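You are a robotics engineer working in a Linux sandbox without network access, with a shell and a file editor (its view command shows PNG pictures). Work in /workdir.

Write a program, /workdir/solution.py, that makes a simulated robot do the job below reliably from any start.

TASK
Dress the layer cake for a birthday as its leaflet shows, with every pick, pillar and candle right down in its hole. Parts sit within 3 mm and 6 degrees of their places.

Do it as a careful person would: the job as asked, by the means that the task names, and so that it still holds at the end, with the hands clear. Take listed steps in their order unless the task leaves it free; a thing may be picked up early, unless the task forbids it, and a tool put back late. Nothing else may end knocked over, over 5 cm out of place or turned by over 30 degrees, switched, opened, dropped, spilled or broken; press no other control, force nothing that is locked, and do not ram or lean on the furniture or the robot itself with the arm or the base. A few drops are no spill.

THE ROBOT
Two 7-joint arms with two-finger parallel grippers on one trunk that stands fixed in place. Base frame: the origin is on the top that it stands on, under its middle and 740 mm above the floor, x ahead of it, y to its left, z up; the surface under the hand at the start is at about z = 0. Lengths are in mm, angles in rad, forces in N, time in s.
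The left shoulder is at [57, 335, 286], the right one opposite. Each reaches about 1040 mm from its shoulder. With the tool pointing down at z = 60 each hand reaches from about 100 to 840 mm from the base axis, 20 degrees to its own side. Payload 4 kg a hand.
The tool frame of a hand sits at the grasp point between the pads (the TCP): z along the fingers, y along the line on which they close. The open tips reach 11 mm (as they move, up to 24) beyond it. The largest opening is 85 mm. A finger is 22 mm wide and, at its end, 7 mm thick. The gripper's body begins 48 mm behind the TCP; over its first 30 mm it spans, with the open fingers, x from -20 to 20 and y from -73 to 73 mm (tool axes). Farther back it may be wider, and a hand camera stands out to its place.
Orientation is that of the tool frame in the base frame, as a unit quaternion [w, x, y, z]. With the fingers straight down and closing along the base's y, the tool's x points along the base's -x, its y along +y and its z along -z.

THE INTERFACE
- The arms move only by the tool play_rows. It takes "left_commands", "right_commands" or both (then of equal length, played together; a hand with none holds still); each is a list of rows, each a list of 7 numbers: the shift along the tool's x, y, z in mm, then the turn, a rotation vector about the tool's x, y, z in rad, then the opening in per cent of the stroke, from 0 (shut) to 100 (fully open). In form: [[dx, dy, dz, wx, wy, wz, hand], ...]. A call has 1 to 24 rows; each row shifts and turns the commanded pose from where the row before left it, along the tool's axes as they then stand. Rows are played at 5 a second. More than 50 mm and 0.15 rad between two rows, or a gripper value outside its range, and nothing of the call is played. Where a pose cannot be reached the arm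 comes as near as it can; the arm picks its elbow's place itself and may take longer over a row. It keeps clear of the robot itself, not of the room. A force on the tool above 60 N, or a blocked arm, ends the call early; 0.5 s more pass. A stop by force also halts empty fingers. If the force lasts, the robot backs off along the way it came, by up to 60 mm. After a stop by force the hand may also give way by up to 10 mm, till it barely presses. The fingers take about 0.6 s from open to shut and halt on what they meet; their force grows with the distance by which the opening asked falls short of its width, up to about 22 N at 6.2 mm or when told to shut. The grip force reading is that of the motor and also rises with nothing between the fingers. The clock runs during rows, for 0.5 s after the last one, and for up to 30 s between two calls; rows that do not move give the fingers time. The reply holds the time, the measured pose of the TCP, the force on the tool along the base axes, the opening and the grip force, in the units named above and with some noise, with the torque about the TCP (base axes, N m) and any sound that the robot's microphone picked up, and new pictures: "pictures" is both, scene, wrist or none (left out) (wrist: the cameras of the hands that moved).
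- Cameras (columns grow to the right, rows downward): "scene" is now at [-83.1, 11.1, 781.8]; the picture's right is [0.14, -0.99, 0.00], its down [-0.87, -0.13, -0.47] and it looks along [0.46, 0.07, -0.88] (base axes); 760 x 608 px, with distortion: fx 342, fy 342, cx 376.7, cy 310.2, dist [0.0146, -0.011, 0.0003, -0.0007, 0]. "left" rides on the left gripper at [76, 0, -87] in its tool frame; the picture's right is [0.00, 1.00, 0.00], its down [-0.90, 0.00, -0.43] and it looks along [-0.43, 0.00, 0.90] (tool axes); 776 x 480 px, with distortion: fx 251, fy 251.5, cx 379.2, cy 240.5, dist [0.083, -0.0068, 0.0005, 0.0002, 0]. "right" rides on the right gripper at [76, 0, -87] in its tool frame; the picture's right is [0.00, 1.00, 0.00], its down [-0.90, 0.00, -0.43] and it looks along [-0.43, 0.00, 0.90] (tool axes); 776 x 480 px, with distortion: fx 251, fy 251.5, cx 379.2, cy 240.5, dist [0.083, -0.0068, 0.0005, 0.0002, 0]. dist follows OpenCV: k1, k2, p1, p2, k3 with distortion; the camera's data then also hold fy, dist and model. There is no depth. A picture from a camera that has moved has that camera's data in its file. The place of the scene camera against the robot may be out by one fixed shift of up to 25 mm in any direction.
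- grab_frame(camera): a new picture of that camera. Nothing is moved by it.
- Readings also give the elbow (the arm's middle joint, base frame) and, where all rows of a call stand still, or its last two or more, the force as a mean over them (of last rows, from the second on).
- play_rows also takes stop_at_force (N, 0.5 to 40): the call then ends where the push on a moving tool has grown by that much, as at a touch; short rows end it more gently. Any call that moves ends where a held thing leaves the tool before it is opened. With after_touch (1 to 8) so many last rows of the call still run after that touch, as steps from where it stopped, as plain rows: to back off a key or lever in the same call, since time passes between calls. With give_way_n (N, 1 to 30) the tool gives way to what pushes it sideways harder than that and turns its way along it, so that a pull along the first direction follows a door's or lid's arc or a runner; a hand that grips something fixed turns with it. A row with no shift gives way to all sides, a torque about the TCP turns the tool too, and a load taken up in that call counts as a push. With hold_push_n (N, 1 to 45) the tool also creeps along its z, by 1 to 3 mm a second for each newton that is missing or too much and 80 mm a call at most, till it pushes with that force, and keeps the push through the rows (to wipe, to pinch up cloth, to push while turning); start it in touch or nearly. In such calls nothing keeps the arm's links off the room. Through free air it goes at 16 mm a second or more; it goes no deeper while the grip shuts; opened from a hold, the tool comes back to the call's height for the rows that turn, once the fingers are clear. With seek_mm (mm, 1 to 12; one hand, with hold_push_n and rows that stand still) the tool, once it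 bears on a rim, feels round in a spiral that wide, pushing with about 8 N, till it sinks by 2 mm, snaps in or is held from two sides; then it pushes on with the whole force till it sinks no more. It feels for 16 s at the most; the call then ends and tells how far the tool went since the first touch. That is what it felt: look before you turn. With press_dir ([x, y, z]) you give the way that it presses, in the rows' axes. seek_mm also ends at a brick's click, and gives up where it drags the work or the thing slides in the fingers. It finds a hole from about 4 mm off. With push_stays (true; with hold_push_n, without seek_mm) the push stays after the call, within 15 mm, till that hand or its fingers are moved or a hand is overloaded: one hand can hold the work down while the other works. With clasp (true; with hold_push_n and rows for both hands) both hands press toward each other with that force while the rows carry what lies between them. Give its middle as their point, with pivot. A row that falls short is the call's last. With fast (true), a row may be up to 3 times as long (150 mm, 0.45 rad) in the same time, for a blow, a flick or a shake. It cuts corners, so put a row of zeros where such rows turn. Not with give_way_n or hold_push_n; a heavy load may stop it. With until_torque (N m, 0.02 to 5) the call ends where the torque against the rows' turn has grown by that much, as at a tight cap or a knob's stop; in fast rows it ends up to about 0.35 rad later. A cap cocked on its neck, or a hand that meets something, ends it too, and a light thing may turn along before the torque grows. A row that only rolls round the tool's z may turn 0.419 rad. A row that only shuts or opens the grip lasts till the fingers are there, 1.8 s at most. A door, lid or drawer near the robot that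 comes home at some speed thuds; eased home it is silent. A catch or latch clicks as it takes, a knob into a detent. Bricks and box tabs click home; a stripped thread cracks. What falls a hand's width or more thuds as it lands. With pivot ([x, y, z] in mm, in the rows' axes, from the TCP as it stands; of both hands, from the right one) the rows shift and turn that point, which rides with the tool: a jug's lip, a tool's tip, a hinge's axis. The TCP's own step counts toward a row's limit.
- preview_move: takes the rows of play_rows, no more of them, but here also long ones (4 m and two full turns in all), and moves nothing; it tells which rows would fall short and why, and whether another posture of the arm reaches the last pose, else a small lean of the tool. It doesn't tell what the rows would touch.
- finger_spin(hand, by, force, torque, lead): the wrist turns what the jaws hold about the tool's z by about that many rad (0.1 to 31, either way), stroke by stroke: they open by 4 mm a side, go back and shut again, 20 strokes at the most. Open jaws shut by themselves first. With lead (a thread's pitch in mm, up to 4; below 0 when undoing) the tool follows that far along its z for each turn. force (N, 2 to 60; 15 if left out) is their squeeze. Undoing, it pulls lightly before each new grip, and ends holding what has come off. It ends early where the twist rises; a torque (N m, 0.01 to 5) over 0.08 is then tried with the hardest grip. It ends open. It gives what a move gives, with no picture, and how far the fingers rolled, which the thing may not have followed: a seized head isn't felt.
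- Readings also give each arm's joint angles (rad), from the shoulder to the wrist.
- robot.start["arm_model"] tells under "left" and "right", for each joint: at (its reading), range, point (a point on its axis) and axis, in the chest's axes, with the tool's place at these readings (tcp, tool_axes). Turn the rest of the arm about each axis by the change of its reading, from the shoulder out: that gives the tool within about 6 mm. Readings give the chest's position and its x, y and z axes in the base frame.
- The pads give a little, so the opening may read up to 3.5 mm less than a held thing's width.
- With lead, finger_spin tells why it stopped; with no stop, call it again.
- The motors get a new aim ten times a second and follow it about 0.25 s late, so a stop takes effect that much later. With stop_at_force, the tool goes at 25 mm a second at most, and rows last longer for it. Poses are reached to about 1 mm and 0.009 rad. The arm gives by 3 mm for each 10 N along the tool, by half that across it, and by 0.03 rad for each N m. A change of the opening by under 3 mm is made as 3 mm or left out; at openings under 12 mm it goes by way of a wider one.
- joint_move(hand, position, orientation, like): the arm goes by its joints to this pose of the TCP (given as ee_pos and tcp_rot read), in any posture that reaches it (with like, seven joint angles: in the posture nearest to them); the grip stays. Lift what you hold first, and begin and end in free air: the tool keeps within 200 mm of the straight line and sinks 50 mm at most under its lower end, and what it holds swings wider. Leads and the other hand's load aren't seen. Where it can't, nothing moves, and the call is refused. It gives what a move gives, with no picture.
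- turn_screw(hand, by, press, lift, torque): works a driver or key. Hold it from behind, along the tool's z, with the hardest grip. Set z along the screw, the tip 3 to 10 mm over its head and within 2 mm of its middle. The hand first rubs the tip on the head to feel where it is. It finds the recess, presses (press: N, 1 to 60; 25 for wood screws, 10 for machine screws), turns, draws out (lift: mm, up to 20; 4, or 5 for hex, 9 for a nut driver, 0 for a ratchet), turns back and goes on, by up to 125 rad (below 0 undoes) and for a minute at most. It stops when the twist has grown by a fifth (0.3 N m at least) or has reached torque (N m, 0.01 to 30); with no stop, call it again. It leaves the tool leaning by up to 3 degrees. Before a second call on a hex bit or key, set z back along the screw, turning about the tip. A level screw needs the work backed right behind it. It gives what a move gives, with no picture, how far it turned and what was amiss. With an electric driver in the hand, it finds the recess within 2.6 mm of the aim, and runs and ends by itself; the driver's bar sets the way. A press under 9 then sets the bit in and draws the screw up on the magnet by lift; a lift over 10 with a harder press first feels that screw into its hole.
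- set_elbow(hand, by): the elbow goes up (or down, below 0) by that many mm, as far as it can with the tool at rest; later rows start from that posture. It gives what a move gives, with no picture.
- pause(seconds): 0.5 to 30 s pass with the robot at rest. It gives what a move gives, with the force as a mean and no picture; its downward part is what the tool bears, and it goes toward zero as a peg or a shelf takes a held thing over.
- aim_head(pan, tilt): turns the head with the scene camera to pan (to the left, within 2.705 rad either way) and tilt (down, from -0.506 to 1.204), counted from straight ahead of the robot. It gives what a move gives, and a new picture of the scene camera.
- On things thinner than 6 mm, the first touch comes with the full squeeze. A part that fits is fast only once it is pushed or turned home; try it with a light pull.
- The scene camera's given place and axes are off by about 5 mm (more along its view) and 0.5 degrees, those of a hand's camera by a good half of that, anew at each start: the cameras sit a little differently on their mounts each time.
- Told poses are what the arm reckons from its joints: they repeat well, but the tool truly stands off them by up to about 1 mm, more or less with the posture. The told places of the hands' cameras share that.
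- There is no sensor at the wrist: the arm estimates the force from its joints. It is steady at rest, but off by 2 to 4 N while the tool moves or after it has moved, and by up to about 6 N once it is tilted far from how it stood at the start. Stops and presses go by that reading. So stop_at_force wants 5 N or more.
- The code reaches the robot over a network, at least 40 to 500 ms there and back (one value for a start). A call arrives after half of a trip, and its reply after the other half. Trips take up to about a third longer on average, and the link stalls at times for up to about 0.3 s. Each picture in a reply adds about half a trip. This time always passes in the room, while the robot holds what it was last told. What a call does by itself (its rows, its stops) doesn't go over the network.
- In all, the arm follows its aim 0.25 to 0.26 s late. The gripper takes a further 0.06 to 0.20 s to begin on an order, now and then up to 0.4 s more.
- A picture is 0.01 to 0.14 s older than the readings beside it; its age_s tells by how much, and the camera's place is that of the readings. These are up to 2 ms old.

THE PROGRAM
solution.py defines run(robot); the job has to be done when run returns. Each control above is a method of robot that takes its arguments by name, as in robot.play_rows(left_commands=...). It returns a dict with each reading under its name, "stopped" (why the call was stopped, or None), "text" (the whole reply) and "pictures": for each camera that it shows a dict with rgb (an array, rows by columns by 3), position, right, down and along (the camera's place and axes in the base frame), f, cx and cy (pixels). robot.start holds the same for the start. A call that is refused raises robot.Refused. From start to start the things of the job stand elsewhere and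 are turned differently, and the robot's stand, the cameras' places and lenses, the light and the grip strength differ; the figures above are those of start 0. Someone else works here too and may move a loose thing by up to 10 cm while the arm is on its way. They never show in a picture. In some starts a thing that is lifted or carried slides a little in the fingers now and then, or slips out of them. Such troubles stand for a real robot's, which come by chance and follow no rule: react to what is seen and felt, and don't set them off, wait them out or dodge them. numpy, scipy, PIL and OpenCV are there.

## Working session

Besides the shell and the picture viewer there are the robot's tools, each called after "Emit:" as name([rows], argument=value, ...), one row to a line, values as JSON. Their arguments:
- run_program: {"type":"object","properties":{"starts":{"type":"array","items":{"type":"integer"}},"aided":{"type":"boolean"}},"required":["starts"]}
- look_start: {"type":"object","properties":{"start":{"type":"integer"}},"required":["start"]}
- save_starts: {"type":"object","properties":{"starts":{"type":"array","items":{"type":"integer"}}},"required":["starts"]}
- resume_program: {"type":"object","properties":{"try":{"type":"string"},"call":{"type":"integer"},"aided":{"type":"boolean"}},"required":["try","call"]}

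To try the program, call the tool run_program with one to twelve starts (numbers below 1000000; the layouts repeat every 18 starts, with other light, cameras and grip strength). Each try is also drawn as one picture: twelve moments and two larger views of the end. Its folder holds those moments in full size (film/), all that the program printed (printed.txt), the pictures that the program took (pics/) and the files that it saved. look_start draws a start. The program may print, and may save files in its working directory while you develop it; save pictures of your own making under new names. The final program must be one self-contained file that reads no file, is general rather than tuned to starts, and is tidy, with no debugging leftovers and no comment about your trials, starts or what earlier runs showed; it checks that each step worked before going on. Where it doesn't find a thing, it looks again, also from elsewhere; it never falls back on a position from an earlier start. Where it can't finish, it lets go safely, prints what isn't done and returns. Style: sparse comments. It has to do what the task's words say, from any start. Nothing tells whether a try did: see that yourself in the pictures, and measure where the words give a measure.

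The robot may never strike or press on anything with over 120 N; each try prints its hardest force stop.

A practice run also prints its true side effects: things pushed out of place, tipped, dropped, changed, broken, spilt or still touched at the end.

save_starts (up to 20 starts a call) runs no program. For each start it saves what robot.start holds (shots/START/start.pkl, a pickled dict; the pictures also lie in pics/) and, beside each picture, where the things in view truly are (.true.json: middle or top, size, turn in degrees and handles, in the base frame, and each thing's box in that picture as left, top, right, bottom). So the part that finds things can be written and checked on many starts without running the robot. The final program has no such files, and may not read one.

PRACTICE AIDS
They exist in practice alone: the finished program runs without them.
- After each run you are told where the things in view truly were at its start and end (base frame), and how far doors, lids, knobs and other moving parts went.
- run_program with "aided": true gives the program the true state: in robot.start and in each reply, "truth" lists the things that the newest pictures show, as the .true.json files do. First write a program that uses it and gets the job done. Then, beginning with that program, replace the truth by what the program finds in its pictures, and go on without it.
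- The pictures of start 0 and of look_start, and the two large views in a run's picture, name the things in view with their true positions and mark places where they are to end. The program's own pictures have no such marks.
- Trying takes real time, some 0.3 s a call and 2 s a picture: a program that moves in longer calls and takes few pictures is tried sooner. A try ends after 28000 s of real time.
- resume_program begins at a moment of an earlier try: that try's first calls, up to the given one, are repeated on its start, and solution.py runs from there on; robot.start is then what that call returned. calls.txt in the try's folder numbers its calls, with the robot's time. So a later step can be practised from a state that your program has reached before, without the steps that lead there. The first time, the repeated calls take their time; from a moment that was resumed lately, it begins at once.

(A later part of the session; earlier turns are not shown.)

Emit:
run_program(starts=[54,56,57,58,59,60,61,62,63])

```text
start 54: the simulator could not run this start; take another

start 56: the simulator could not run this start; take another

start 57: the program ran to its end; ended at 183 s after 45 calls; force stops 0; side effects: none; picture: runs/011_start57/film.png
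truly, at the start (base frame, mm): layer cake middle [321.0, -16.0, 39.0], turned -95.0 degrees; cake pillar middle [401.0, 340.0, 11.0], turned 175.0 degrees; cake pillar middle [357.0, 215.0, 50.0], turned -90.0 degrees; cake pillar middle [357.0, 160.0, 50.0], turned -90.0 degrees; honeycomb plate middle [518.0, 272.0, 37.0], turned -89.0 degrees; hexagon cake middle [248.0, -206.0, 18.0], turned -77.0 degrees; candle holder middle [164.0, -276.0, 8.0], turned -25.0 degrees; birthday candle middle [370.0, -225.0, 36.0], turned -69.0 degrees; hexagon cake middle [252.0, -289.0, 18.0], turned -69.0 degrees; candle holder middle [368.0, -412.0, 8.0], turned -171.0 degrees; birthday candle middle [388.0, -272.0, 36.0], turned -69.0 degrees; hexagon cake middle [256.0, -428.0, 18.0], turned 6.0 degrees; candle holder middle [463.0, -324.0, 8.0], turned 110.0 degrees; birthday candle middle [407.0, -318.0, 36.0], turned -69.0 degrees; sugar bee middle [141.0, 77.0, 8.0], turned -126.0 degrees; sugar bee middle [305.0, 335.0, 8.0], turned 98.0 degrees
truly, at the end (base frame, mm): layer cake middle [321.0, -16.0, 39.0], turned -95.0 degrees; cake pillar middle [401.0, 340.0, 11.0], turned 175.0 degrees; cake pillar middle [357.0, 215.0, 50.0], turned -90.0 degrees; cake pillar middle [357.0, 160.0, 50.0], turned -90.0 degrees; honeycomb plate middle [518.0, 272.0, 37.0], turned -89.0 degrees; hexagon cake middle [248.0, -206.0, 18.0], turned -77.0 degrees; candle holder middle [164.0, -276.0, 8.0], turned -25.0 degrees; birthday candle middle [370.0, -225.0, 36.0], turned -69.0 degrees; hexagon cake middle [252.0, -289.0, 18.0], turned -69.0 degrees; candle holder middle [368.0, -412.0, 8.0], turned -171.0 degrees; birthday candle middle [388.0, -272.0, 36.0], turned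 -69.0 degrees; hexagon cake middle [256.0, -428.0, 18.0], turned 6.0 degrees; candle holder middle [463.0, -324.0, 8.0], turned 110.0 degrees; birthday candle middle [407.0, -318.0, 36.0], turned -69.0 degrees; sugar bee middle [141.0, 77.0, 8.0], turned -126.0 degrees; sugar bee middle [305.0, 335.0, 8.0], turned 98.0 degrees
Not done: bee, pillar, plate, hexagon cake, hive, holder, candle (survey only).

start 58: the simulator could not run this start; take another

start 59: the simulator could not run this start; take another

start 60: the simulator could not run this start; take another

start 61: the program ran to its end; ended at 142 s after 46 calls; force stops 0; side effects: none; picture: runs/011_start61/film.png
truly, at the start (base frame, mm): layer cake middle [335.0, 60.0, 39.0], turned -90.0 degrees; cake pillar middle [357.0, 370.0, 50.0], turned -90.0 degrees; cake pillar middle [357.0, 315.0, 50.0], turned -90.0 degrees; cake pillar middle [357.0, 260.0, 50.0], turned -90.0 degrees; honeycomb plate middle [549.0, 326.0, 37.0], turned 37.0 degrees; hexagon cake middle [206.0, -117.0, 18.0], turned -81.0 degrees; candle holder middle [334.0, -90.0, 7.0], turned 168.0 degrees; birthday candle middle [376.0, -135.0, 36.0], turned -95.0 degrees; hexagon cake middle [155.0, -244.0, 18.0], turned -80.0 degrees; candle holder middle [267.0, -364.0, 8.0], turned 11.0 degrees; birthday candle middle [372.0, -185.0, 36.0], turned -95.0 degrees; hexagon cake middle [115.0, -164.0, 18.0], turned -100.0 degrees; candle holder middle [163.0, 37.0, 8.0], turned 166.0 degrees; birthday candle middle [368.0, -234.0, 36.0], turned -95.0 degrees; sugar bee middle [186.0, 429.0, 8.0], turned -139.0 degrees; sugar bee middle [329.0, 442.0, 8.0], turned 11.0 degrees
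truly, at the end (base frame, mm): layer cake middle [335.0, 60.0, 39.0], turned -90.0 degrees; cake pillar middle [357.0, 370.0, 50.0], turned -90.0 degrees; cake pillar middle [357.0, 315.0, 50.0], turned -90.0 degrees; cake pillar middle [357.0, 260.0, 50.0], turned -90.0 degrees; honeycomb plate middle [549.0, 326.0, 37.0], turned 37.0 degrees; hexagon cake middle [206.0, -117.0, 18.0], turned -81.0 degrees; candle holder middle [334.0, -90.0, 7.0], turned 168.0 degrees; birthday candle middle [376.0, -135.0, 36.0], turned -95.0 degrees; hexagon cake middle [155.0, -244.0, 18.0], turned -80.0 degrees; candle holder middle [267.0, -364.0, 8.0], turned 11.0 degrees; birthday candle middle [372.0, -185.0, 36.0], turned -95.0 degrees; hexagon cake middle [115.0, -164.0, 18.0], turned -100.0 degrees; candle holder middle [163.0, 37.0, 8.0], turned 166.0 degrees; birthday candle middle [368.0, -234.0, 36.0], turned -95.0 degrees; sugar bee middle [186.0, 429.0, 8.0], turned -139.0 degrees; sugar bee middle [329.0, 442.0, 8.0], turned 11.0 degrees
Not done: bee, pillar, plate, hexagon cake, hive, holder, candle (survey only).

start 62: the program ran to its end; ended at 211 s after 48 calls; force stops 0; side effects: none; picture: runs/011_start62/film.png
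truly, at the start (base frame, mm): layer cake middle [337.0, 72.0, 39.0], turned -90.0 degrees; cake pillar middle [289.0, 503.0, 11.0], turned -119.0 degrees; cake pillar middle [343.0, 295.0, 50.0], turned -87.0 degrees; cake pillar middle [346.0, 241.0, 50.0], turned -87.0 degrees; honeycomb plate middle [565.0, 384.0, 37.0], turned 169.0 degrees; hexagon cake middle [237.0, -120.0, 18.0], turned -73.0 degrees; candle holder middle [407.0, -127.0, 8.0], turned -18.0 degrees; birthday candle middle [374.0, -130.0, 36.0], turned -90.0 degrees; hexagon cake middle [149.0, -173.0, 18.0], turned -58.0 degrees; candle holder middle [302.0, -113.0, 7.0], turned -21.0 degrees; birthday candle middle [374.0, -180.0, 36.0], turned -90.0 degrees; hexagon cake middle [199.0, -256.0, 18.0], turned 99.0 degrees; candle holder middle [456.0, -182.0, 8.0], turned 119.0 degrees; birthday candle middle [374.0, -230.0, 36.0], turned -90.0 degrees; sugar bee middle [68.0, 238.0, 8.0], turned -113.0 degrees; sugar bee middle [525.0, 188.0, 23.0], turned -92.0 degrees
truly, at the end (base frame, mm): layer cake middle [337.0, 72.0, 39.0], turned -90.0 degrees; cake pillar middle [289.0, 503.0, 11.0], turned -119.0 degrees; cake pillar middle [343.0, 295.0, 50.0], turned -87.0 degrees; cake pillar middle [346.0, 241.0, 50.0], turned -87.0 degrees; honeycomb plate middle [565.0, 384.0, 37.0], turned 169.0 degrees; hexagon cake middle [237.0, -120.0, 18.0], turned -73.0 degrees; candle holder middle [407.0, -127.0, 8.0], turned -18.0 degrees; birthday candle middle [374.0, -130.0, 36.0], turned -90.0 degrees; hexagon cake middle [149.0, -173.0, 18.0], turned -58.0 degrees; candle holder middle [302.0, -113.0, 7.0], turned -21.0 degrees; birthday candle middle [374.0, -180.0, 36.0], turned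 -90.0 degrees; hexagon cake middle [199.0, -256.0, 18.0], turned 99.0 degrees; candle holder middle [456.0, -182.0, 8.0], turned 119.0 degrees; birthday candle middle [374.0, -230.0, 36.0], turned -90.0 degrees; sugar bee middle [68.0, 238.0, 8.0], turned -113.0 degrees; sugar bee middle [525.0, 188.0, 23.0], turned -92.0 degrees
Not done: bee, pillar, plate, hexagon cake, hive, holder, candle (survey only).

start 63: the program ran to its end; ended at 124 s after 39 calls; force stops 0; side effects: none; picture: runs/011_start63/film.png
truly, at the start (base frame, mm): layer cake middle [335.0, -40.0, 39.0], turned -90.0 degrees; cake pillar middle [449.0, 362.0, 11.0], turned -136.0 degrees; cake pillar middle [357.0, 215.0, 50.0], turned -90.0 degrees; cake pillar middle [392.0, 111.0, 11.0], turned -87.0 degrees; honeycomb plate middle [460.0, 215.0, 37.0], turned -90.0 degrees; hexagon cake middle [91.0, -47.0, 18.0], turned 3.0 degrees; candle holder middle [434.0, -402.0, 8.0], turned -63.0 degrees; birthday candle middle [368.0, -246.0, 36.0], turned -95.0 degrees; hexagon cake middle [119.0, -204.0, 18.0], turned -95.0 degrees; candle holder middle [162.0, -71.0, 8.0], turned -2.0 degrees; birthday candle middle [364.0, -296.0, 36.0], turned -95.0 degrees; hexagon cake middle [272.0, -419.0, 18.0], turned 177.0 degrees; candle holder middle [422.0, -322.0, 8.0], turned 115.0 degrees; birthday candle middle [359.0, -346.0, 36.0], turned -95.0 degrees; sugar bee middle [331.0, 299.0, 9.0], turned -1.0 degrees; sugar bee middle [476.0, 115.0, 19.0], turned 117.0 degrees
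truly, at the end (base frame, mm): layer cake middle [335.0, -40.0, 39.0], turned -90.0 degrees; cake pillar middle [449.0, 362.0, 11.0], turned -136.0 degrees; cake pillar middle [357.0, 215.0, 50.0], turned -90.0 degrees; cake pillar middle [392.0, 111.0, 11.0], turned -87.0 degrees; honeycomb plate middle [460.0, 215.0, 37.0], turned -90.0 degrees; hexagon cake middle [91.0, -47.0, 18.0], turned 3.0 degrees; birthday candle middle [368.0, -246.0, 36.0], turned -95.0 degrees; hexagon cake middle [119.0, -204.0, 18.0], turned -95.0 degrees; candle holder middle [162.0, -71.0, 8.0], turned -2.0 degrees; hexagon cake middle [272.0, -419.0, 18.0], turned 177.0 degrees; sugar bee middle [331.0, 299.0, 9.0], turned -1.0 degrees; sugar bee middle [476.0, 115.0, 19.0], turned 117.0 degrees; sugar bee middle [188.0, 161.0, 8.0], turned 141.0 degrees; sugar bee middle [257.0, 74.0, 7.0], turned 93.0 degrees; sugar bee middle [43.0, 95.0, 6.0], turned -98.0 degrees; sugar bee middle [214.0, 319.0, 9.0], turned -111.0 degrees
Not done: bee, pillar, plate, hexagon cake, hive, holder, candle (survey only).
```

```bash
cd /workdir && ls -la runs/011_start54 runs/011_start58 2>&1 | head -30; ls runs | grep 011; free -m; cat /sys/fs/cgroup/memory.events 2>/dev/null; dmesg 2>/dev/null | tail -5; for n in 57 61 62 63; do grep -v cand runs/011_start$n/log.txt; done
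```

```text
runs/011_start54:
total 3248
drwxr-xr-x  4 agent agent    4096 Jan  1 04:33 .
drwxr-xr-x 23 agent agent    4096 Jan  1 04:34 ..
drwxr-xr-x  2 agent agent    4096 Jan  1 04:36 .link
-rw-r--r--  1 agent agent    1726 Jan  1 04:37 log.txt
drwxr-xr-x  2 agent agent    4096 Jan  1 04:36 pics
-rw-r--r--  1 agent agent       0 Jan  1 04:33 printed.txt
-rw-r--r--  1 agent agent   90525 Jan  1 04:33 solution.py
-rw-r--r--  1 agent agent 3209383 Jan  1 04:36 views.pkl

runs/011_start58:
total 4012
drwxr-xr-x  4 agent agent    4096 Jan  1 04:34 .
drwxr-xr-x 23 agent agent    4096 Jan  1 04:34 ..
drwxr-xr-x  2 agent agent    4096 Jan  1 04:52 .link
-rw-r--r--  1 agent agent    1465 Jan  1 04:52 log.txt
drwxr-xr-x  2 agent agent    4096 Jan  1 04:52 pics
-rw-r--r--  1 agent agent       0 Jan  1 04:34 printed.txt
-rw-r--r--  1 agent agent   90525 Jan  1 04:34 solution.py
-rw-r--r--  1 agent agent 3986621 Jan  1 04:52 views.pkl
011_start54
011_start56
011_start57
011_start58
011_start59
011_start60
011_start61
011_start62
011_start63
               total        used        free      shared  buff/cache   available
Mem:            3984         329        3688          13         180        3654
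Swap:              0           0           0
 125  37  20   lost holder [ 374.3 -349.1   12.2]
 180  44  24 scene [13.1 13.3 16.1 -0.4  3.2  3.5]
 180  44  24 left [-0.7 -1.1  0.5  1.1 -0.7  6.8]
 180  44  24 right [-3.1 -1.8 -6.2  2.1  2.5 -0.9]
 138  45  24 SURVEYED missing ['bee'] cpu 141
 138  45  24 scene [ 5.   2.6 10.8  0.6  2.7 -4.2]
 138  45  24 left [ 1.1  1.   1.7 -1.3 -2.2  6.2]
 138  45  24 right [-0.9  0.  -0.6 -0.6  3.3  3. ]
 204  47  24 SURVEYED missing ['plate', 'bee', 'pillar'] cpu 209
 204  47  24 scene [-1.4  6.8 12.5 -3.1  1.1  3.3]
 204  47  24 left [-1.1 -0.1  1.   3.7  6.7 -3. ]
 204  47  24 right [-4.4 -1.   0.7 -3.5  0.9 -0.9]
 120  38  18 SURVEYED missing [] cpu 125
 120  38  18 scene [-2.3  0.7 16.5  0.3  0.1 -0.3]
 120  38  18 left [ 0.5  0.6 -7.2 -3.9  5.5  4.7]
 120  38  18 right [-1.6  0.6 -1.4 -0.1 -8.2  0.9]
```

```bash
cd /workdir; wc -l src/*.py; cat build.py; cat xlog.py; cat x2.py x3.py; cat sub.py
```

```text
  108 src/a_math.py
  135 src/b_kin.py
  162 src/c_things.py
  430 src/d_view.py
  244 src/e_arm.py
  132 src/f_plan.py
  269 src/g_survey.py
  274 src/h_job.py
 1754 total
import glob,sys,re
src=''.join(open(f).read() for f in sorted(glob.glob('/workdir/src/[a-y]_*.py')))
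dev=src+'\n\n'+open('/workdir/xlog.py').read()
open('/workdir/lib.py','w').write(dev)
mode=sys.argv[1] if len(sys.argv)>1 else ''
if mode=='dev': open('/workdir/solution.py','w').write(dev+''.join(open(f).read() for f in sys.argv[2:]))
if mode=='final': open('/workdir/solution.py','w').write(''.join(l for l in src.splitlines(True) if not l.rstrip().endswith('#dev')).rstrip('\n')+'\n')
import pickle,time,traceback,os
np.set_printoptions(precision=1,suppress=True,linewidth=200)
DEV=dict(job=None,truth=[],t=0,log=None,n=0,calls=0,quiet=False)
def note(*a):
    s=' '.join(str(x) for x in a)
    if DEV['log']: DEV['log'].write('%4d %3d %3d %s\n'%(DEV['t'],DEV['calls'],DEV['n'],s)); DEV['log'].flush()
    elif not DEV['quiet']: print(s)
def kname(kind): return next(k for k,v in globals().items() if v is kind)
def record(S,views,reply):
    if not DEV['log']: return
    for w in views:
        d={k:v for k,v in vars(w).items() if k not in('rgb','colours','camera','raw')}
        d.update(camera=w.camera.name,jpg=cv2.imencode('.jpg',w.raw[...,::-1],[cv2.IMWRITE_JPEG_QUALITY,97,cv2.IMWRITE_JPEG_SAMPLING_FACTOR,cv2.IMWRITE_JPEG_SAMPLING_FACTOR_444])[1])
        st=dict(view=d,cams={k:dict(vars(c)) for k,c in S.cameras.items()},things=[(kname(t.kind),t.pose.copy(),t.placed) for t in S.things],
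                arms=[dict(pose=a.pose,q=a.q,width=a.width,grip=a.grip,held=S.things.index(a.held) if a.held in S.things else None) for a in S.arms],truth=reply.get('truth'),t=DEV['t'])
        with open('views.pkl','ab') as f: pickle.dump(st,f)
        DEV['n']+=1
def change(a,b,kind):
    return 'd %s %s'%(apply(b,kind.centre[None])[0]-apply(a,kind.centre[None])[0],np.degrees(a[:3,:3]@untwist(inv(a)@b)[3:]))
def truth(th):
    c=th.centre; s='at %s yaw %.0f tilt %.0f'%(c,np.degrees(yaw_of(th.pose)),np.degrees(np.arccos(th.pose[2,2].clip(-1,1))))
    tr=[t for t in DEV['truth'] or [] if t['name'].split()[-1]==th.kind.name.split()[-1] and t['name']!='layer cake']
    if tr:
        t=min(tr,key=lambda t:norm(c-t['centre']))
        if norm(c-t['centre'])<40: s+=' TRUE %s yaw %s tilt %s'%(np.array(t['centre'])-c,t['yaw'],t['tilt'])
    return s
class Spy:
    def __init__(s,r): s.r=r; s.Refused=r.Refused; s.start=r.start
    def __getattr__(s,k):
        def f(**a):
            try: o=getattr(s.r,k)(**a)
            except s.Refused as e: note('REFUSED',k,e); raise
            DEV['calls']+=1; DEV['t']=o.get('time',DEV['t'])
            if o.get('truth'): DEV['truth']=o['truth']
            if o.get('stopped'): note('STOP',k,o['stopped'])
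            return o
        return f
def watch(job):
    DEV.update(job=job,log=open('log.txt','w'))
    job.robot=Spy(job.robot)
    for a in job.arms: a.robot=job.robot
    record(job,job.views,job.robot.start)
def surveyed(job):
    note('SURVEYED missing',[k.name for k in job.missing()],'cpu',round(time.process_time()))
    for c in job.cameras.values(): note(c.name,untwist(c.mount)*[1,1,1,1e3,1e3,1e3])
    if os.path.exists('/workdir/ONLY_SURVEY'): raise Trouble('survey only')
_surveyed=surveyed
def surveyed(job):
    _surveyed(job); job.overview(); raise Trouble('survey only')
STEPS=STEPS[1:]
def press_home(self,arm,goal,depth):
    level=arm.feel(goal,np.arange(depth+3.2,-5,-0.8)); self.snap(arm,arm.other)
    return level is None or level<depth-3
Job.press_home=press_home
def sub(f,a,b,count=1):
    f='/workdir/src/'+f; s=open(f).read(); assert a in s,(f,a); open(f,'w').write(s.replace(a,b,count))
```

```bash
cd /workdir; cat src/a_math.py src/b_kin.py src/c_things.py
```

```text
"""Dresses the layer cake: bees, pillars, plate, hexagon cakes, hive, holders, candles.

Lengths are in mm and angles in rad. A pose is a 4 x 4 matrix in the base frame.
"""
import contextlib
import functools
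import itertools

import cv2
import numpy as np
from scipy import ndimage
from scipy.optimize import least_squares
from scipy.spatial.transform import Rotation

X, Y, Z = np.eye(3)
norm = functools.partial(np.linalg.norm, axis=-1)
inv = np.linalg.inv
rad = np.radians


class Trouble(Exception):
    """A step did not work; it may be tried again."""


class NoWay(Trouble):
    """A move was not begun, since no safe way was found."""


# ---------------------------------------------------------------- geometry

def unit(v):
    return v / np.maximum(norm(v), 1e-9)[..., None]


def stack(*columns):
    return np.stack(np.broadcast_arrays(*columns), -1).astype(float)


def combos(*axes):
    return [a.ravel() for a in np.meshgrid(*axes, indexing="ij")]


def shift(v):
    v = np.asarray(v, float)
    pose = np.zeros(v.shape[:-1] + (4, 4)) + np.eye(4)
    pose[..., :3, 3] = v
    return pose


def turn(axis, angle):
    i, j = {"x": (1, 2), "y": (2, 0), "z": (0, 1)}[axis]
    pose = np.zeros(np.shape(angle) + (4, 4)) + np.eye(4)
    pose[..., i, i] = pose[..., j, j] = np.cos(angle)
    pose[..., j, i] = np.sin(angle)
    pose[..., i, j] = -pose[..., j, i]
    return pose


def frame(origin, z, x):
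    origin, z, x = np.broadcast_arrays(origin, unit(np.asarray(z, float)), x)
    x = unit(x - z * np.sum(x * z, -1, keepdims=True))
    pose = shift(origin)
    pose[..., :3, :3] = np.stack([x, np.cross(z, x), z], -1)
    return pose


def upright(x, y, z, yaw):
    return shift(stack(x, y, z)) @ turn("z", yaw)


def heading(angle):
    return stack(np.cos(angle), np.sin(angle), 0)


def yaw_of(pose):
    return np.arctan2(pose[..., 1, 0], pose[..., 0, 0])


def wrap(angle, period=2 * np.pi):
    return (angle + period / 2) % period - period / 2


def apply(pose, points):
    return points @ np.swapaxes(pose[..., :3, :3], -1, -2) + pose[..., None, :3, 3]


def twist(step):
    """The pose of a shift and a rotation vector."""
    pose = shift(step[..., :3])
    pose[..., :3, :3] = Rotation.from_rotvec(step[..., 3:]).as_matrix()
    return pose


def untwist(pose):
    return np.concatenate([pose[..., :3, 3], Rotation.from_matrix(pose[..., :3, :3]).as_rotvec()], -1)


def line(start, end, step=40.0):
    """Poses on the straight way from start to end, without start."""
    change = untwist(inv(start) @ end)
    count = int(max(norm(change[:3]) / step, norm(change[3:]) / min(0.13, step / 150))) + 1
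    return start @ twist(change * np.arange(1, count + 1)[:, None] / count)


def polyline(poses, step=40.0):
    return np.concatenate([line(a, b, step) for a, b in zip(poses, poses[1:])])


# ---------------------------------------------------------------- the arms' kinematics and bulk

UPPER_ARM, FOREARM, WRIST = 420.8, 314.4, 309.5
JOINT_LOW = np.array([-3.054, -2.199, -3.054, 0.035, -3.054, -2.042, -3.054])
JOINT_HIGH = np.array([3.054, 2.199, 3.054, 2.531, 3.054, 2.042, 3.054])
SWIVELS = np.linspace(-0.6, 1.6, 12)
STROKE = 85.0


def shoulder(side):
    return np.array([60, 330 * side, 285.7])


def links(q, side):
    """The frame of each joint, then that of the tool."""
    frames = [shift(shoulder(side)) @ turn("z", -side * q[..., 0])]
    for offset, axis, angle in (((0, 11.75 * side, 0), "y", q[..., 1]),
                                ((0, 0, 0), "z", side * q[..., 2]),
                                ((0, -12.75 * side, UPPER_ARM), "y", q[..., 3]),
                                ((0, 0, FOREARM), "z", side * q[..., 4]),
                                ((0, 0, 0), "y", q[..., 5]),
                                ((0, 0, WRIST), "z", side * q[..., 6] + np.pi)):
        step = turn(axis, angle)
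        step[..., :3, 3] = offset
        frames.append(frames[-1] @ step)
    return frames


def pull(q, side, goal):
    """The least change of the joints that takes the tool to a nearby goal, as in the arm's rows."""
    for _ in range(2):
        frames = np.stack(links(q, side), -3)
        tool = frames[..., -1, :, :]
        axes = frames[..., :3, 2] * (side * np.array([-1, 0, 1, 0, 1, 0, 1]))[:, None]
        axes[..., 1::2, :] = frames[..., 1::2, :3, 1]
        arms = (tool[..., None, :3, 3] - frames[..., :3, 3]) / 1000
        jacobian = np.concatenate([np.cross(axes, arms), axes], -1)
        spin = np.cross(tool[..., :3, :3], goal[..., :3, :3], axis=-2).sum(-1) / 2
        error = np.concatenate([(goal[..., :3, 3] - tool[..., :3, 3]) / 1000, spin], -1)
        square = np.swapaxes(jacobian, -1, -2) @ jacobian + 1e-6 * np.eye(6)
        q = q + (jacobian @ np.linalg.solve(square, error[..., None]))[..., 0]
    return q


def track(q, side, poses):
    return np.array(list(itertools.accumulate(poses, lambda at, goal: pull(at, side, goal), initial=q))[1:])


def postures(pose, side):
    """Rough joint angles for a pose of the tool, one set for each swivel of the elbow."""
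    pose = pose[..., None, :, :]
    reach = pose[..., :3, 3] - WRIST * pose[..., :3, 2] - shoulder(side)
    far, out = norm(reach), unit(reach)
    bend = np.arccos(np.clip((far ** 2 - UPPER_ARM ** 2 - FOREARM ** 2) / (2 * UPPER_ARM * FOREARM), -1, 1))
    rise = np.arctan2(FOREARM * np.sin(bend), UPPER_ARM + FOREARM * np.cos(bend))[..., None]
    up = unit(Z - out * out[..., 2:])
    up = up * np.cos(SWIVELS)[:, None] + side * np.cross(up, out) * np.sin(SWIVELS)[:, None]
    elbow = out * np.cos(rise) + up * np.sin(rise)
    pan, lean = np.arctan2(elbow[..., 1], elbow[..., 0]), np.arccos(np.clip(elbow[..., 2], -1, 1))
    upper = turn("z", pan) @ turn("y", lean)
    hinge = (np.cross(up, out)[..., None, :] @ upper[..., :3, :3])[..., 0, :]
    roll = np.arctan2(-hinge[..., 0], hinge[..., 1])
    rest = np.swapaxes(upper @ turn("z", roll) @ turn("y", bend), -1, -2) @ pose @ turn("z", np.pi)
    return stack(-side * pan, lean, side * roll, bend, side * np.arctan2(rest[..., 1, 2], rest[..., 0, 2]),
                 np.arccos(np.clip(rest[..., 2, 2], -1, 1)), side * np.arctan2(rest[..., 2, 1], -rest[..., 2, 0]))


def slack(q):
    return np.minimum(q - JOINT_LOW, JOINT_HIGH - q).min(-1)


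def strain(q, side):
    """How awkward a posture is: joints near their ends, the elbow far from up and outward."""
    frames = links(q, side)
    out = unit(frames[4][..., :3, 3] - shoulder(side))
    elbow, up = frames[3][..., :3, 3] - shoulder(side), unit(Z - out * out[..., 2:])
    swivel = np.arctan2(side * np.sum(elbow * np.cross(up, out), -1), np.sum(elbow * up, -1))
    ends = np.maximum(0.5 - np.minimum(q - JOINT_LOW, JOINT_HIGH - q), 0)
    return (swivel - 0.5) ** 2 + 16 * (ends ** 2).sum(-1) + 50 * (slack(q) < 0.2)


def finger_reach(width):
    return np.sqrt(57.5 ** 2 - (width / 2 - 5.7) ** 2) - 33


def balls_along(start, end, radius, count):
    return np.c_[np.linspace(start, end, count), np.full(count, radius)]


@functools.lru_cache(maxsize=None)
def hand_balls(width):
    """Rows of x, y, z, radius in the tool's frame; the two pads come first."""
    gap, tip = width / 2, finger_reach(width)
    pad = [balls_along((-8, gap + 3.7, tip - back), (8, gap + 3.7, tip - back), 3.7, 4) for back in (3.5, 9, 15, 22, 30)]
    pad += [balls_along((-10, gap + out, tip - 1), (10, gap + out, tip - 1), 1, 5) for out in (1, 6.5)]
    finger = []
    for x in (-1, 1):
        knuckle = np.array([7 * x, gap + 25.5, tip - 51])
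        finger += [balls_along((6.5 * x, gap + 7, tip - 11), (6 * x, gap + 8, tip - 35), 5.5, 5),
                   balls_along((7 * x, gap + 9, tip - 40), knuckle, 7, 4),
                   balls_along(knuckle, (7 * x, 56 + width / 14, -64 - width / 3.5), 7, 6),
                   balls_along((13 * x, gap + 7.5, tip - 44.5), (13 * x, 13.2, -77.5), 7.5, 6)]
    body = [balls_along((0, -28, z), (0, 28, z), 18, 5) for z in (-64, -86)]
    body += [balls_along((0, 0, -118), (0, 0, -135), 41, 2), balls_along((0, 0, -165), (0, 0, -WRIST), 50, 5),
             balls_along((-42, 0, -94), (-42, 0, -110), 22, 2), balls_along((45, 0, -104), (84, 0, -97), 22, 4),
             balls_along((58, -28, -161), (58, 28, -161), 27, 4)]
    return np.concatenate([np.vstack(part) * [1, y, 1, 1] for part in (pad, finger) for y in (-1, 1)] + body)


PAD_BALLS = 60


def place_balls(pose, balls):
    centres = apply(pose, balls[:, :3])
    return np.concatenate([centres, np.broadcast_to(balls[:, 3:], centres.shape[:-1] + (1,))], -1)


def limb_balls(q, side):
    """Balls for the forearm, then for the upper arm."""
    frames = links(q, side)
    return np.concatenate([place_balls(frames[3], balls_along((0, 0, FOREARM), (0, 0, 0), 56, 7)),
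                           place_balls(frames[2], balls_along((0, 0, UPPER_ARM), (0, 0, 0), 64, 8))], -2)


def ball_gap(balls, others):
    """The least distance of each set of balls from one other set."""
    gaps = np.full(balls.shape[:-1], 200.0)
    low, high = (others[:, :3] - others[:, 3:]).min(0), (others[:, :3] + others[:, 3:]).max(0)
    near = norm(balls[..., :3] - np.clip(balls[..., :3], low, high)) - balls[..., 3] < 60
    own = balls[near]
    square = (own[:, :3] ** 2).sum(1)[:, None] + (others[:, :3] ** 2).sum(1) - 2 * own[:, :3] @ others[:, :3].T
    gaps[near] = (np.sqrt(np.maximum(square, 0)) - others[:, 3]).min(1) - own[:, 3]
    return gaps.min(-1)


# ---------------------------------------------------------------- the things

class Solid:
    """A box, or a cylinder about its z, that the hands must keep clear of."""

    def __init__(self, pose, half, is_round=False):
        self.pose, self.half, self.is_round = pose, np.array(half, float), is_round
        rim = (lathe((-half[2], half[0]), (half[2], half[0])) if is_round
               else grid(*[np.linspace(-size, size, int(np.clip(size / 25, 2, 9))) for size in half]))
        self.skin = apply(pose, rim)

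    def distance(self, points, pose):
        local = np.abs(apply(inv(pose @ self.pose), points))
        if self.is_round:
            local[:, 0], local[:, 1] = np.hypot(local[:, 0], local[:, 1]), -1e3
        local -= self.half
        return np.sqrt((np.maximum(local, 0) ** 2).sum(1)) + np.minimum(local.max(1), 0)


def block(low, high, pose=np.eye(4)):
    return Solid(pose @ shift(np.add(low, high) / 2), np.subtract(high, low) / 2)


def rod(low, high, radius, pose=np.eye(4)):
    return Solid(pose @ shift(Z * (low + high) / 2), (radius, radius, (high - low) / 2), True)


def ring(z, radius, sides=24, centre=(0, 0, 0), phase=0.0):
    return heading(phase + np.arange(sides) * 2 * np.pi / sides) * radius + Z * z + centre


def lathe(*profile, sides=24):
    return np.vstack([ring(z, radius, sides) for z, radius in profile])


def corners(low, high):
    return stack(*combos(*zip(low, high)))


def grid(xs, ys, zs):
    return stack(*combos(xs, ys, zs))


class Kind:
    """A sort of thing, in its own frame.

    hulls are the convex pieces of its outline and marks are flat outlines that face up, each with
    its colour; dots are points with the colour that shows there and the weight of that."""

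    def __init__(self, name, solids, hulls=(), marks=(), dots=(), symmetry=0):
        self.name, self.solids, self.hulls, self.marks, self.dots = name, solids, hulls, marks, dots
        self.symmetry = symmetry
        points = np.vstack([solid.skin for solid in solids])
        self.bounds = block(points.min(0), points.max(0))
        self.centre, self.radius = self.bounds.pose[:3, 3], norm(self.bounds.half)
        skin = np.vstack([points for points, _ in hulls]) if hulls else points
        skin = skin[np.unique(np.round(skin / 6), axis=0, return_index=True)[1]]
        self.balls = np.c_[skin, np.ones(len(skin))]


def rack(x, y, z):
    edge = np.vstack([grid((-1, 1), np.linspace(-1, 1, 7), 0), grid(np.linspace(-1, 1, 7), (-1, 1), 0)])
    return Kind("rack", [block((-x, -y, 0), (x, y, z))], [(corners((-x, -y, 0), (x, y, z)), "tan")],
                dots=[(edge * [x - 5, y - 5, 0] + Z * level, "tan", 0.5) for level in (5, z)]
                + [(edge * [x + 12, y + 12, 0] + Z * z, "tan", -0.5)], symmetry=2)


CAKE_TOP, PLATE_TOP, HEX_TOP = 78.0, 13.5, 36.0
BEE_HOLES = ring(CAKE_TOP, 92, 6, phase=np.pi / 6)
PILLAR_HOLES = ring(CAKE_TOP, 46, 3)
CELLS = ring(PLATE_TOP, 42, 3)
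BEE_BODY = shift(39 * Z) @ turn("y", np.pi / 2)
FACE = turn("y", rad(33.6))

CAKE = Kind("cake", [rod(0, CAKE_TOP, 110), rod(0, 4, 125)], [(lathe((4, 110), (CAKE_TOP, 110), sides=72), "tan")],
            [(ring(0, 6.4, centre=c), "white") for c in BEE_HOLES]
            + [(ring(0, 10.4, centre=c), "white") for c in PILLAR_HOLES],
            [(lathe((CAKE_TOP, 20), (CAKE_TOP, 70), (CAKE_TOP, 104), (15, 104)), "tan", 1),
             (ring(CAKE_TOP, 122), "tan", -0.4), (np.vstack([PILLAR_HOLES, BEE_HOLES]), "tan", -0.4)], symmetry=3)
CAKE_SHAPE = Kind("cake", CAKE.solids, CAKE.hulls)
BEE = Kind("bee", [rod(0, 26, 2), rod(26, 32, 4.5), rod(-14, 14, 8, BEE_BODY), block((-5, -8, 45), (5, 8, 50))],
           [(lathe((0, 0.8), (4.5, 2), (26, 2)), "white"), (lathe((26, 4.5), (32, 4.5)), "white"),
            (apply(BEE_BODY, lathe((-14, 4), (-10.7, 6.3), (-5, 7.8), (0, 8), (5, 7.8), (10.7, 6.3), (14, 4))), "bee"),
            (lathe((46, 7.5), (50, 7.5), sides=12), None)],
           dots=[(apply(BEE_BODY, lathe((-9, 4), (0, 5), (9, 4), sides=4)), "bee", 1),
                 (grid(0, 0, np.arange(3, 30, 2.5)), "white", 1)], symmetry=2)
HOLDER = Kind("holder", [rod(0, 18, 2), rod(18, 33, 8.3)],
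              [(lathe((0, 0.8), (4, 2), (18, 2)), "white"), (lathe((18, 6.5), (21, 7.5), (30, 7.5)), "white"),
               (lathe((30, 7.5), (33, 9)), "white")], [(ring(33, 4.4), "dark")],
              [(lathe((20.5, 5), (26, 5), (31, 6), sides=6), "white", 1.2), (grid(0, 0, np.arange(3, 18, 2)), "white", 0.8)])
PILLAR = Kind("pillar", [rod(0, 35, 6), rod(35, 41, 11), rod(41, 81, 8), rod(81, 86, 11)],
              [(lathe((0, 3), (7, 6), (35, 6)), "white"), (lathe((35, 11), (39.5, 11), (42, 8)), "white"),
               (lathe((42, 8), (79, 8)), "white"), (lathe((79, 8), (83, 11), (86, 11)), "white")],
              [(ring(86, 4.7), "dark")],
              [(lathe((4, 1), (14, 3), (25, 3), (37.5, 8), (50, 5.5), (62, 5.5), (74, 5.5), (84, 8), sides=6), "white", 2)])
CANDLE = Kind("candle", [rod(0, 59, 4)], [(lathe((0, 3.5), (1, 4), (48, 4), (54, 1.5)), "blue")],
              dots=[(lathe(*[(z, 2) for z in range(2, 51, 6)], sides=3), "blue", 2)])
HIVE = Kind("hive", [rod(0, 35, 16)],
            [(lathe((0, 16), (10, 16.1), (17.5, 15.3), (24.5, 13), (30, 9.5), (33.6, 5), (35, 1)), "orange")],
            dots=[(lathe((3, 14), (17, 13.5), (29, 8), sides=8), "orange", 2)])
HEXAGON = Kind("hexagon cake", [block((-14.5, -25, 0), (14.5, 25, HEX_TOP), turn("z", a)) for a in rad([0, 60, 120])],
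               [(lathe((0, 28.87), (HEX_TOP, 28.87), sides=6), "tan")], [(ring(HEX_TOP, 2.6), "dark")],
               [(lathe((4, 25), (HEX_TOP, 25), sides=6), "tan", 1), (ring(HEX_TOP, 32, 6, phase=np.pi / 6), "tan", -0.5)],
               symmetry=6)
PLATE = Kind("plate", [rod(0, 18, 77), rod(18, 73, 6)],
             [(lathe((9.5, 77), (PLATE_TOP, 77), sides=60), "orange"), (lathe((PLATE_TOP, 6), (73, 6)), None)],
             [(ring(2.2, 31.2, 6, c), "line") for c in CELLS],
             [(lathe((PLATE_TOP, 72), (PLATE_TOP, 40)), "orange", 1), (ring(PLATE_TOP, 86), "orange", -0.5),
              (np.vstack([ring(2.2, 27, 6, c, np.pi / 6) for c in CELLS]), "line", 1)], symmetry=3)
BIG_RACK, SMALL_RACK = rack(70, 75, 42), rack(40, 70, 28)
WALL = block((225, -3000, 0), (1000, 3000, 2000))
NEXT_WORK_PLACE = block((-600, 680, 0), (225, 3000, 280))
LEAFLET = Kind("leaflet", [block((0, -215, 0), (200, 215, 300), FACE), WALL, NEXT_WORK_PLACE],
               [(apply(FACE, corners((0, -210, 0), (0, 210, 297))), "paper")],
               dots=[(apply(FACE, grid(0, (-195, -160, -30, 0, 30, 160, 195), (14, 50, 90))), "paper", 1),
                     (grid(-16, np.linspace(-200, 200, 9), 0), "table", 0.6),
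                     (apply(FACE, grid(0, (-228, 228), (14, 50, 90))), "table", 0.6)], symmetry=1)
TRUNK = Kind("trunk", [rod(0, 45, 50), block((-92, -30, 40), (77, 30, 122)),
                       block((-32, -18, 0), (32, 18, 550), shift((-17, 0, 115)) @ turn("y", rad(-15)))]
             + [rod(*size, shift((60, 330 * side, 0))) for side in (-1, 1) for size in ((0, 240, 50), (240, 335, 72))])
HEAD = Kind("head", [block((-240, -110, 630), (-20, 110, 870))])


class Thing:
    def __init__(self, kind, pose):
        self.kind, self.pose = kind, pose
        self.placed, self.failures = False, 0
        self.views, self.riders = [], []

    @property
    def centre(self):
        return apply(self.pose, self.kind.centre[None])[0]

    def move_to(self, pose):
        """Takes the things that are mounted on it along."""
        for rider in self.riders:
            rider.move_to(pose @ inv(self.pose) @ rider.pose)
        self.pose = pose


def distance(points, things, radii=0.0, far=60.0):
    """How far balls are from the nearest of the things, up to far."""
    flat = points.reshape(-1, 3)
    radii = np.broadcast_to(radii, points.shape[:-1]).ravel()
    gaps = np.full(len(flat), far)
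    for thing in things:
        square = ((flat - thing.centre) ** 2).sum(1)
        near = np.flatnonzero(square < (thing.kind.radius + far + radii) ** 2)
        if len(near):
            gap = np.min([solid.distance(flat[near], thing.pose) for solid in thing.kind.solids], 0)
            gaps[near] = np.minimum(gaps[near], gap - radii[near])
    return gaps.reshape(points.shape[:-1])


def room(balls, things, far=60.0):
    return distance(balls[..., :3], things, balls[..., 3], far).min(-1)


def height(balls):
    return (balls[..., 2] - balls[..., 3]).min(-1)
```

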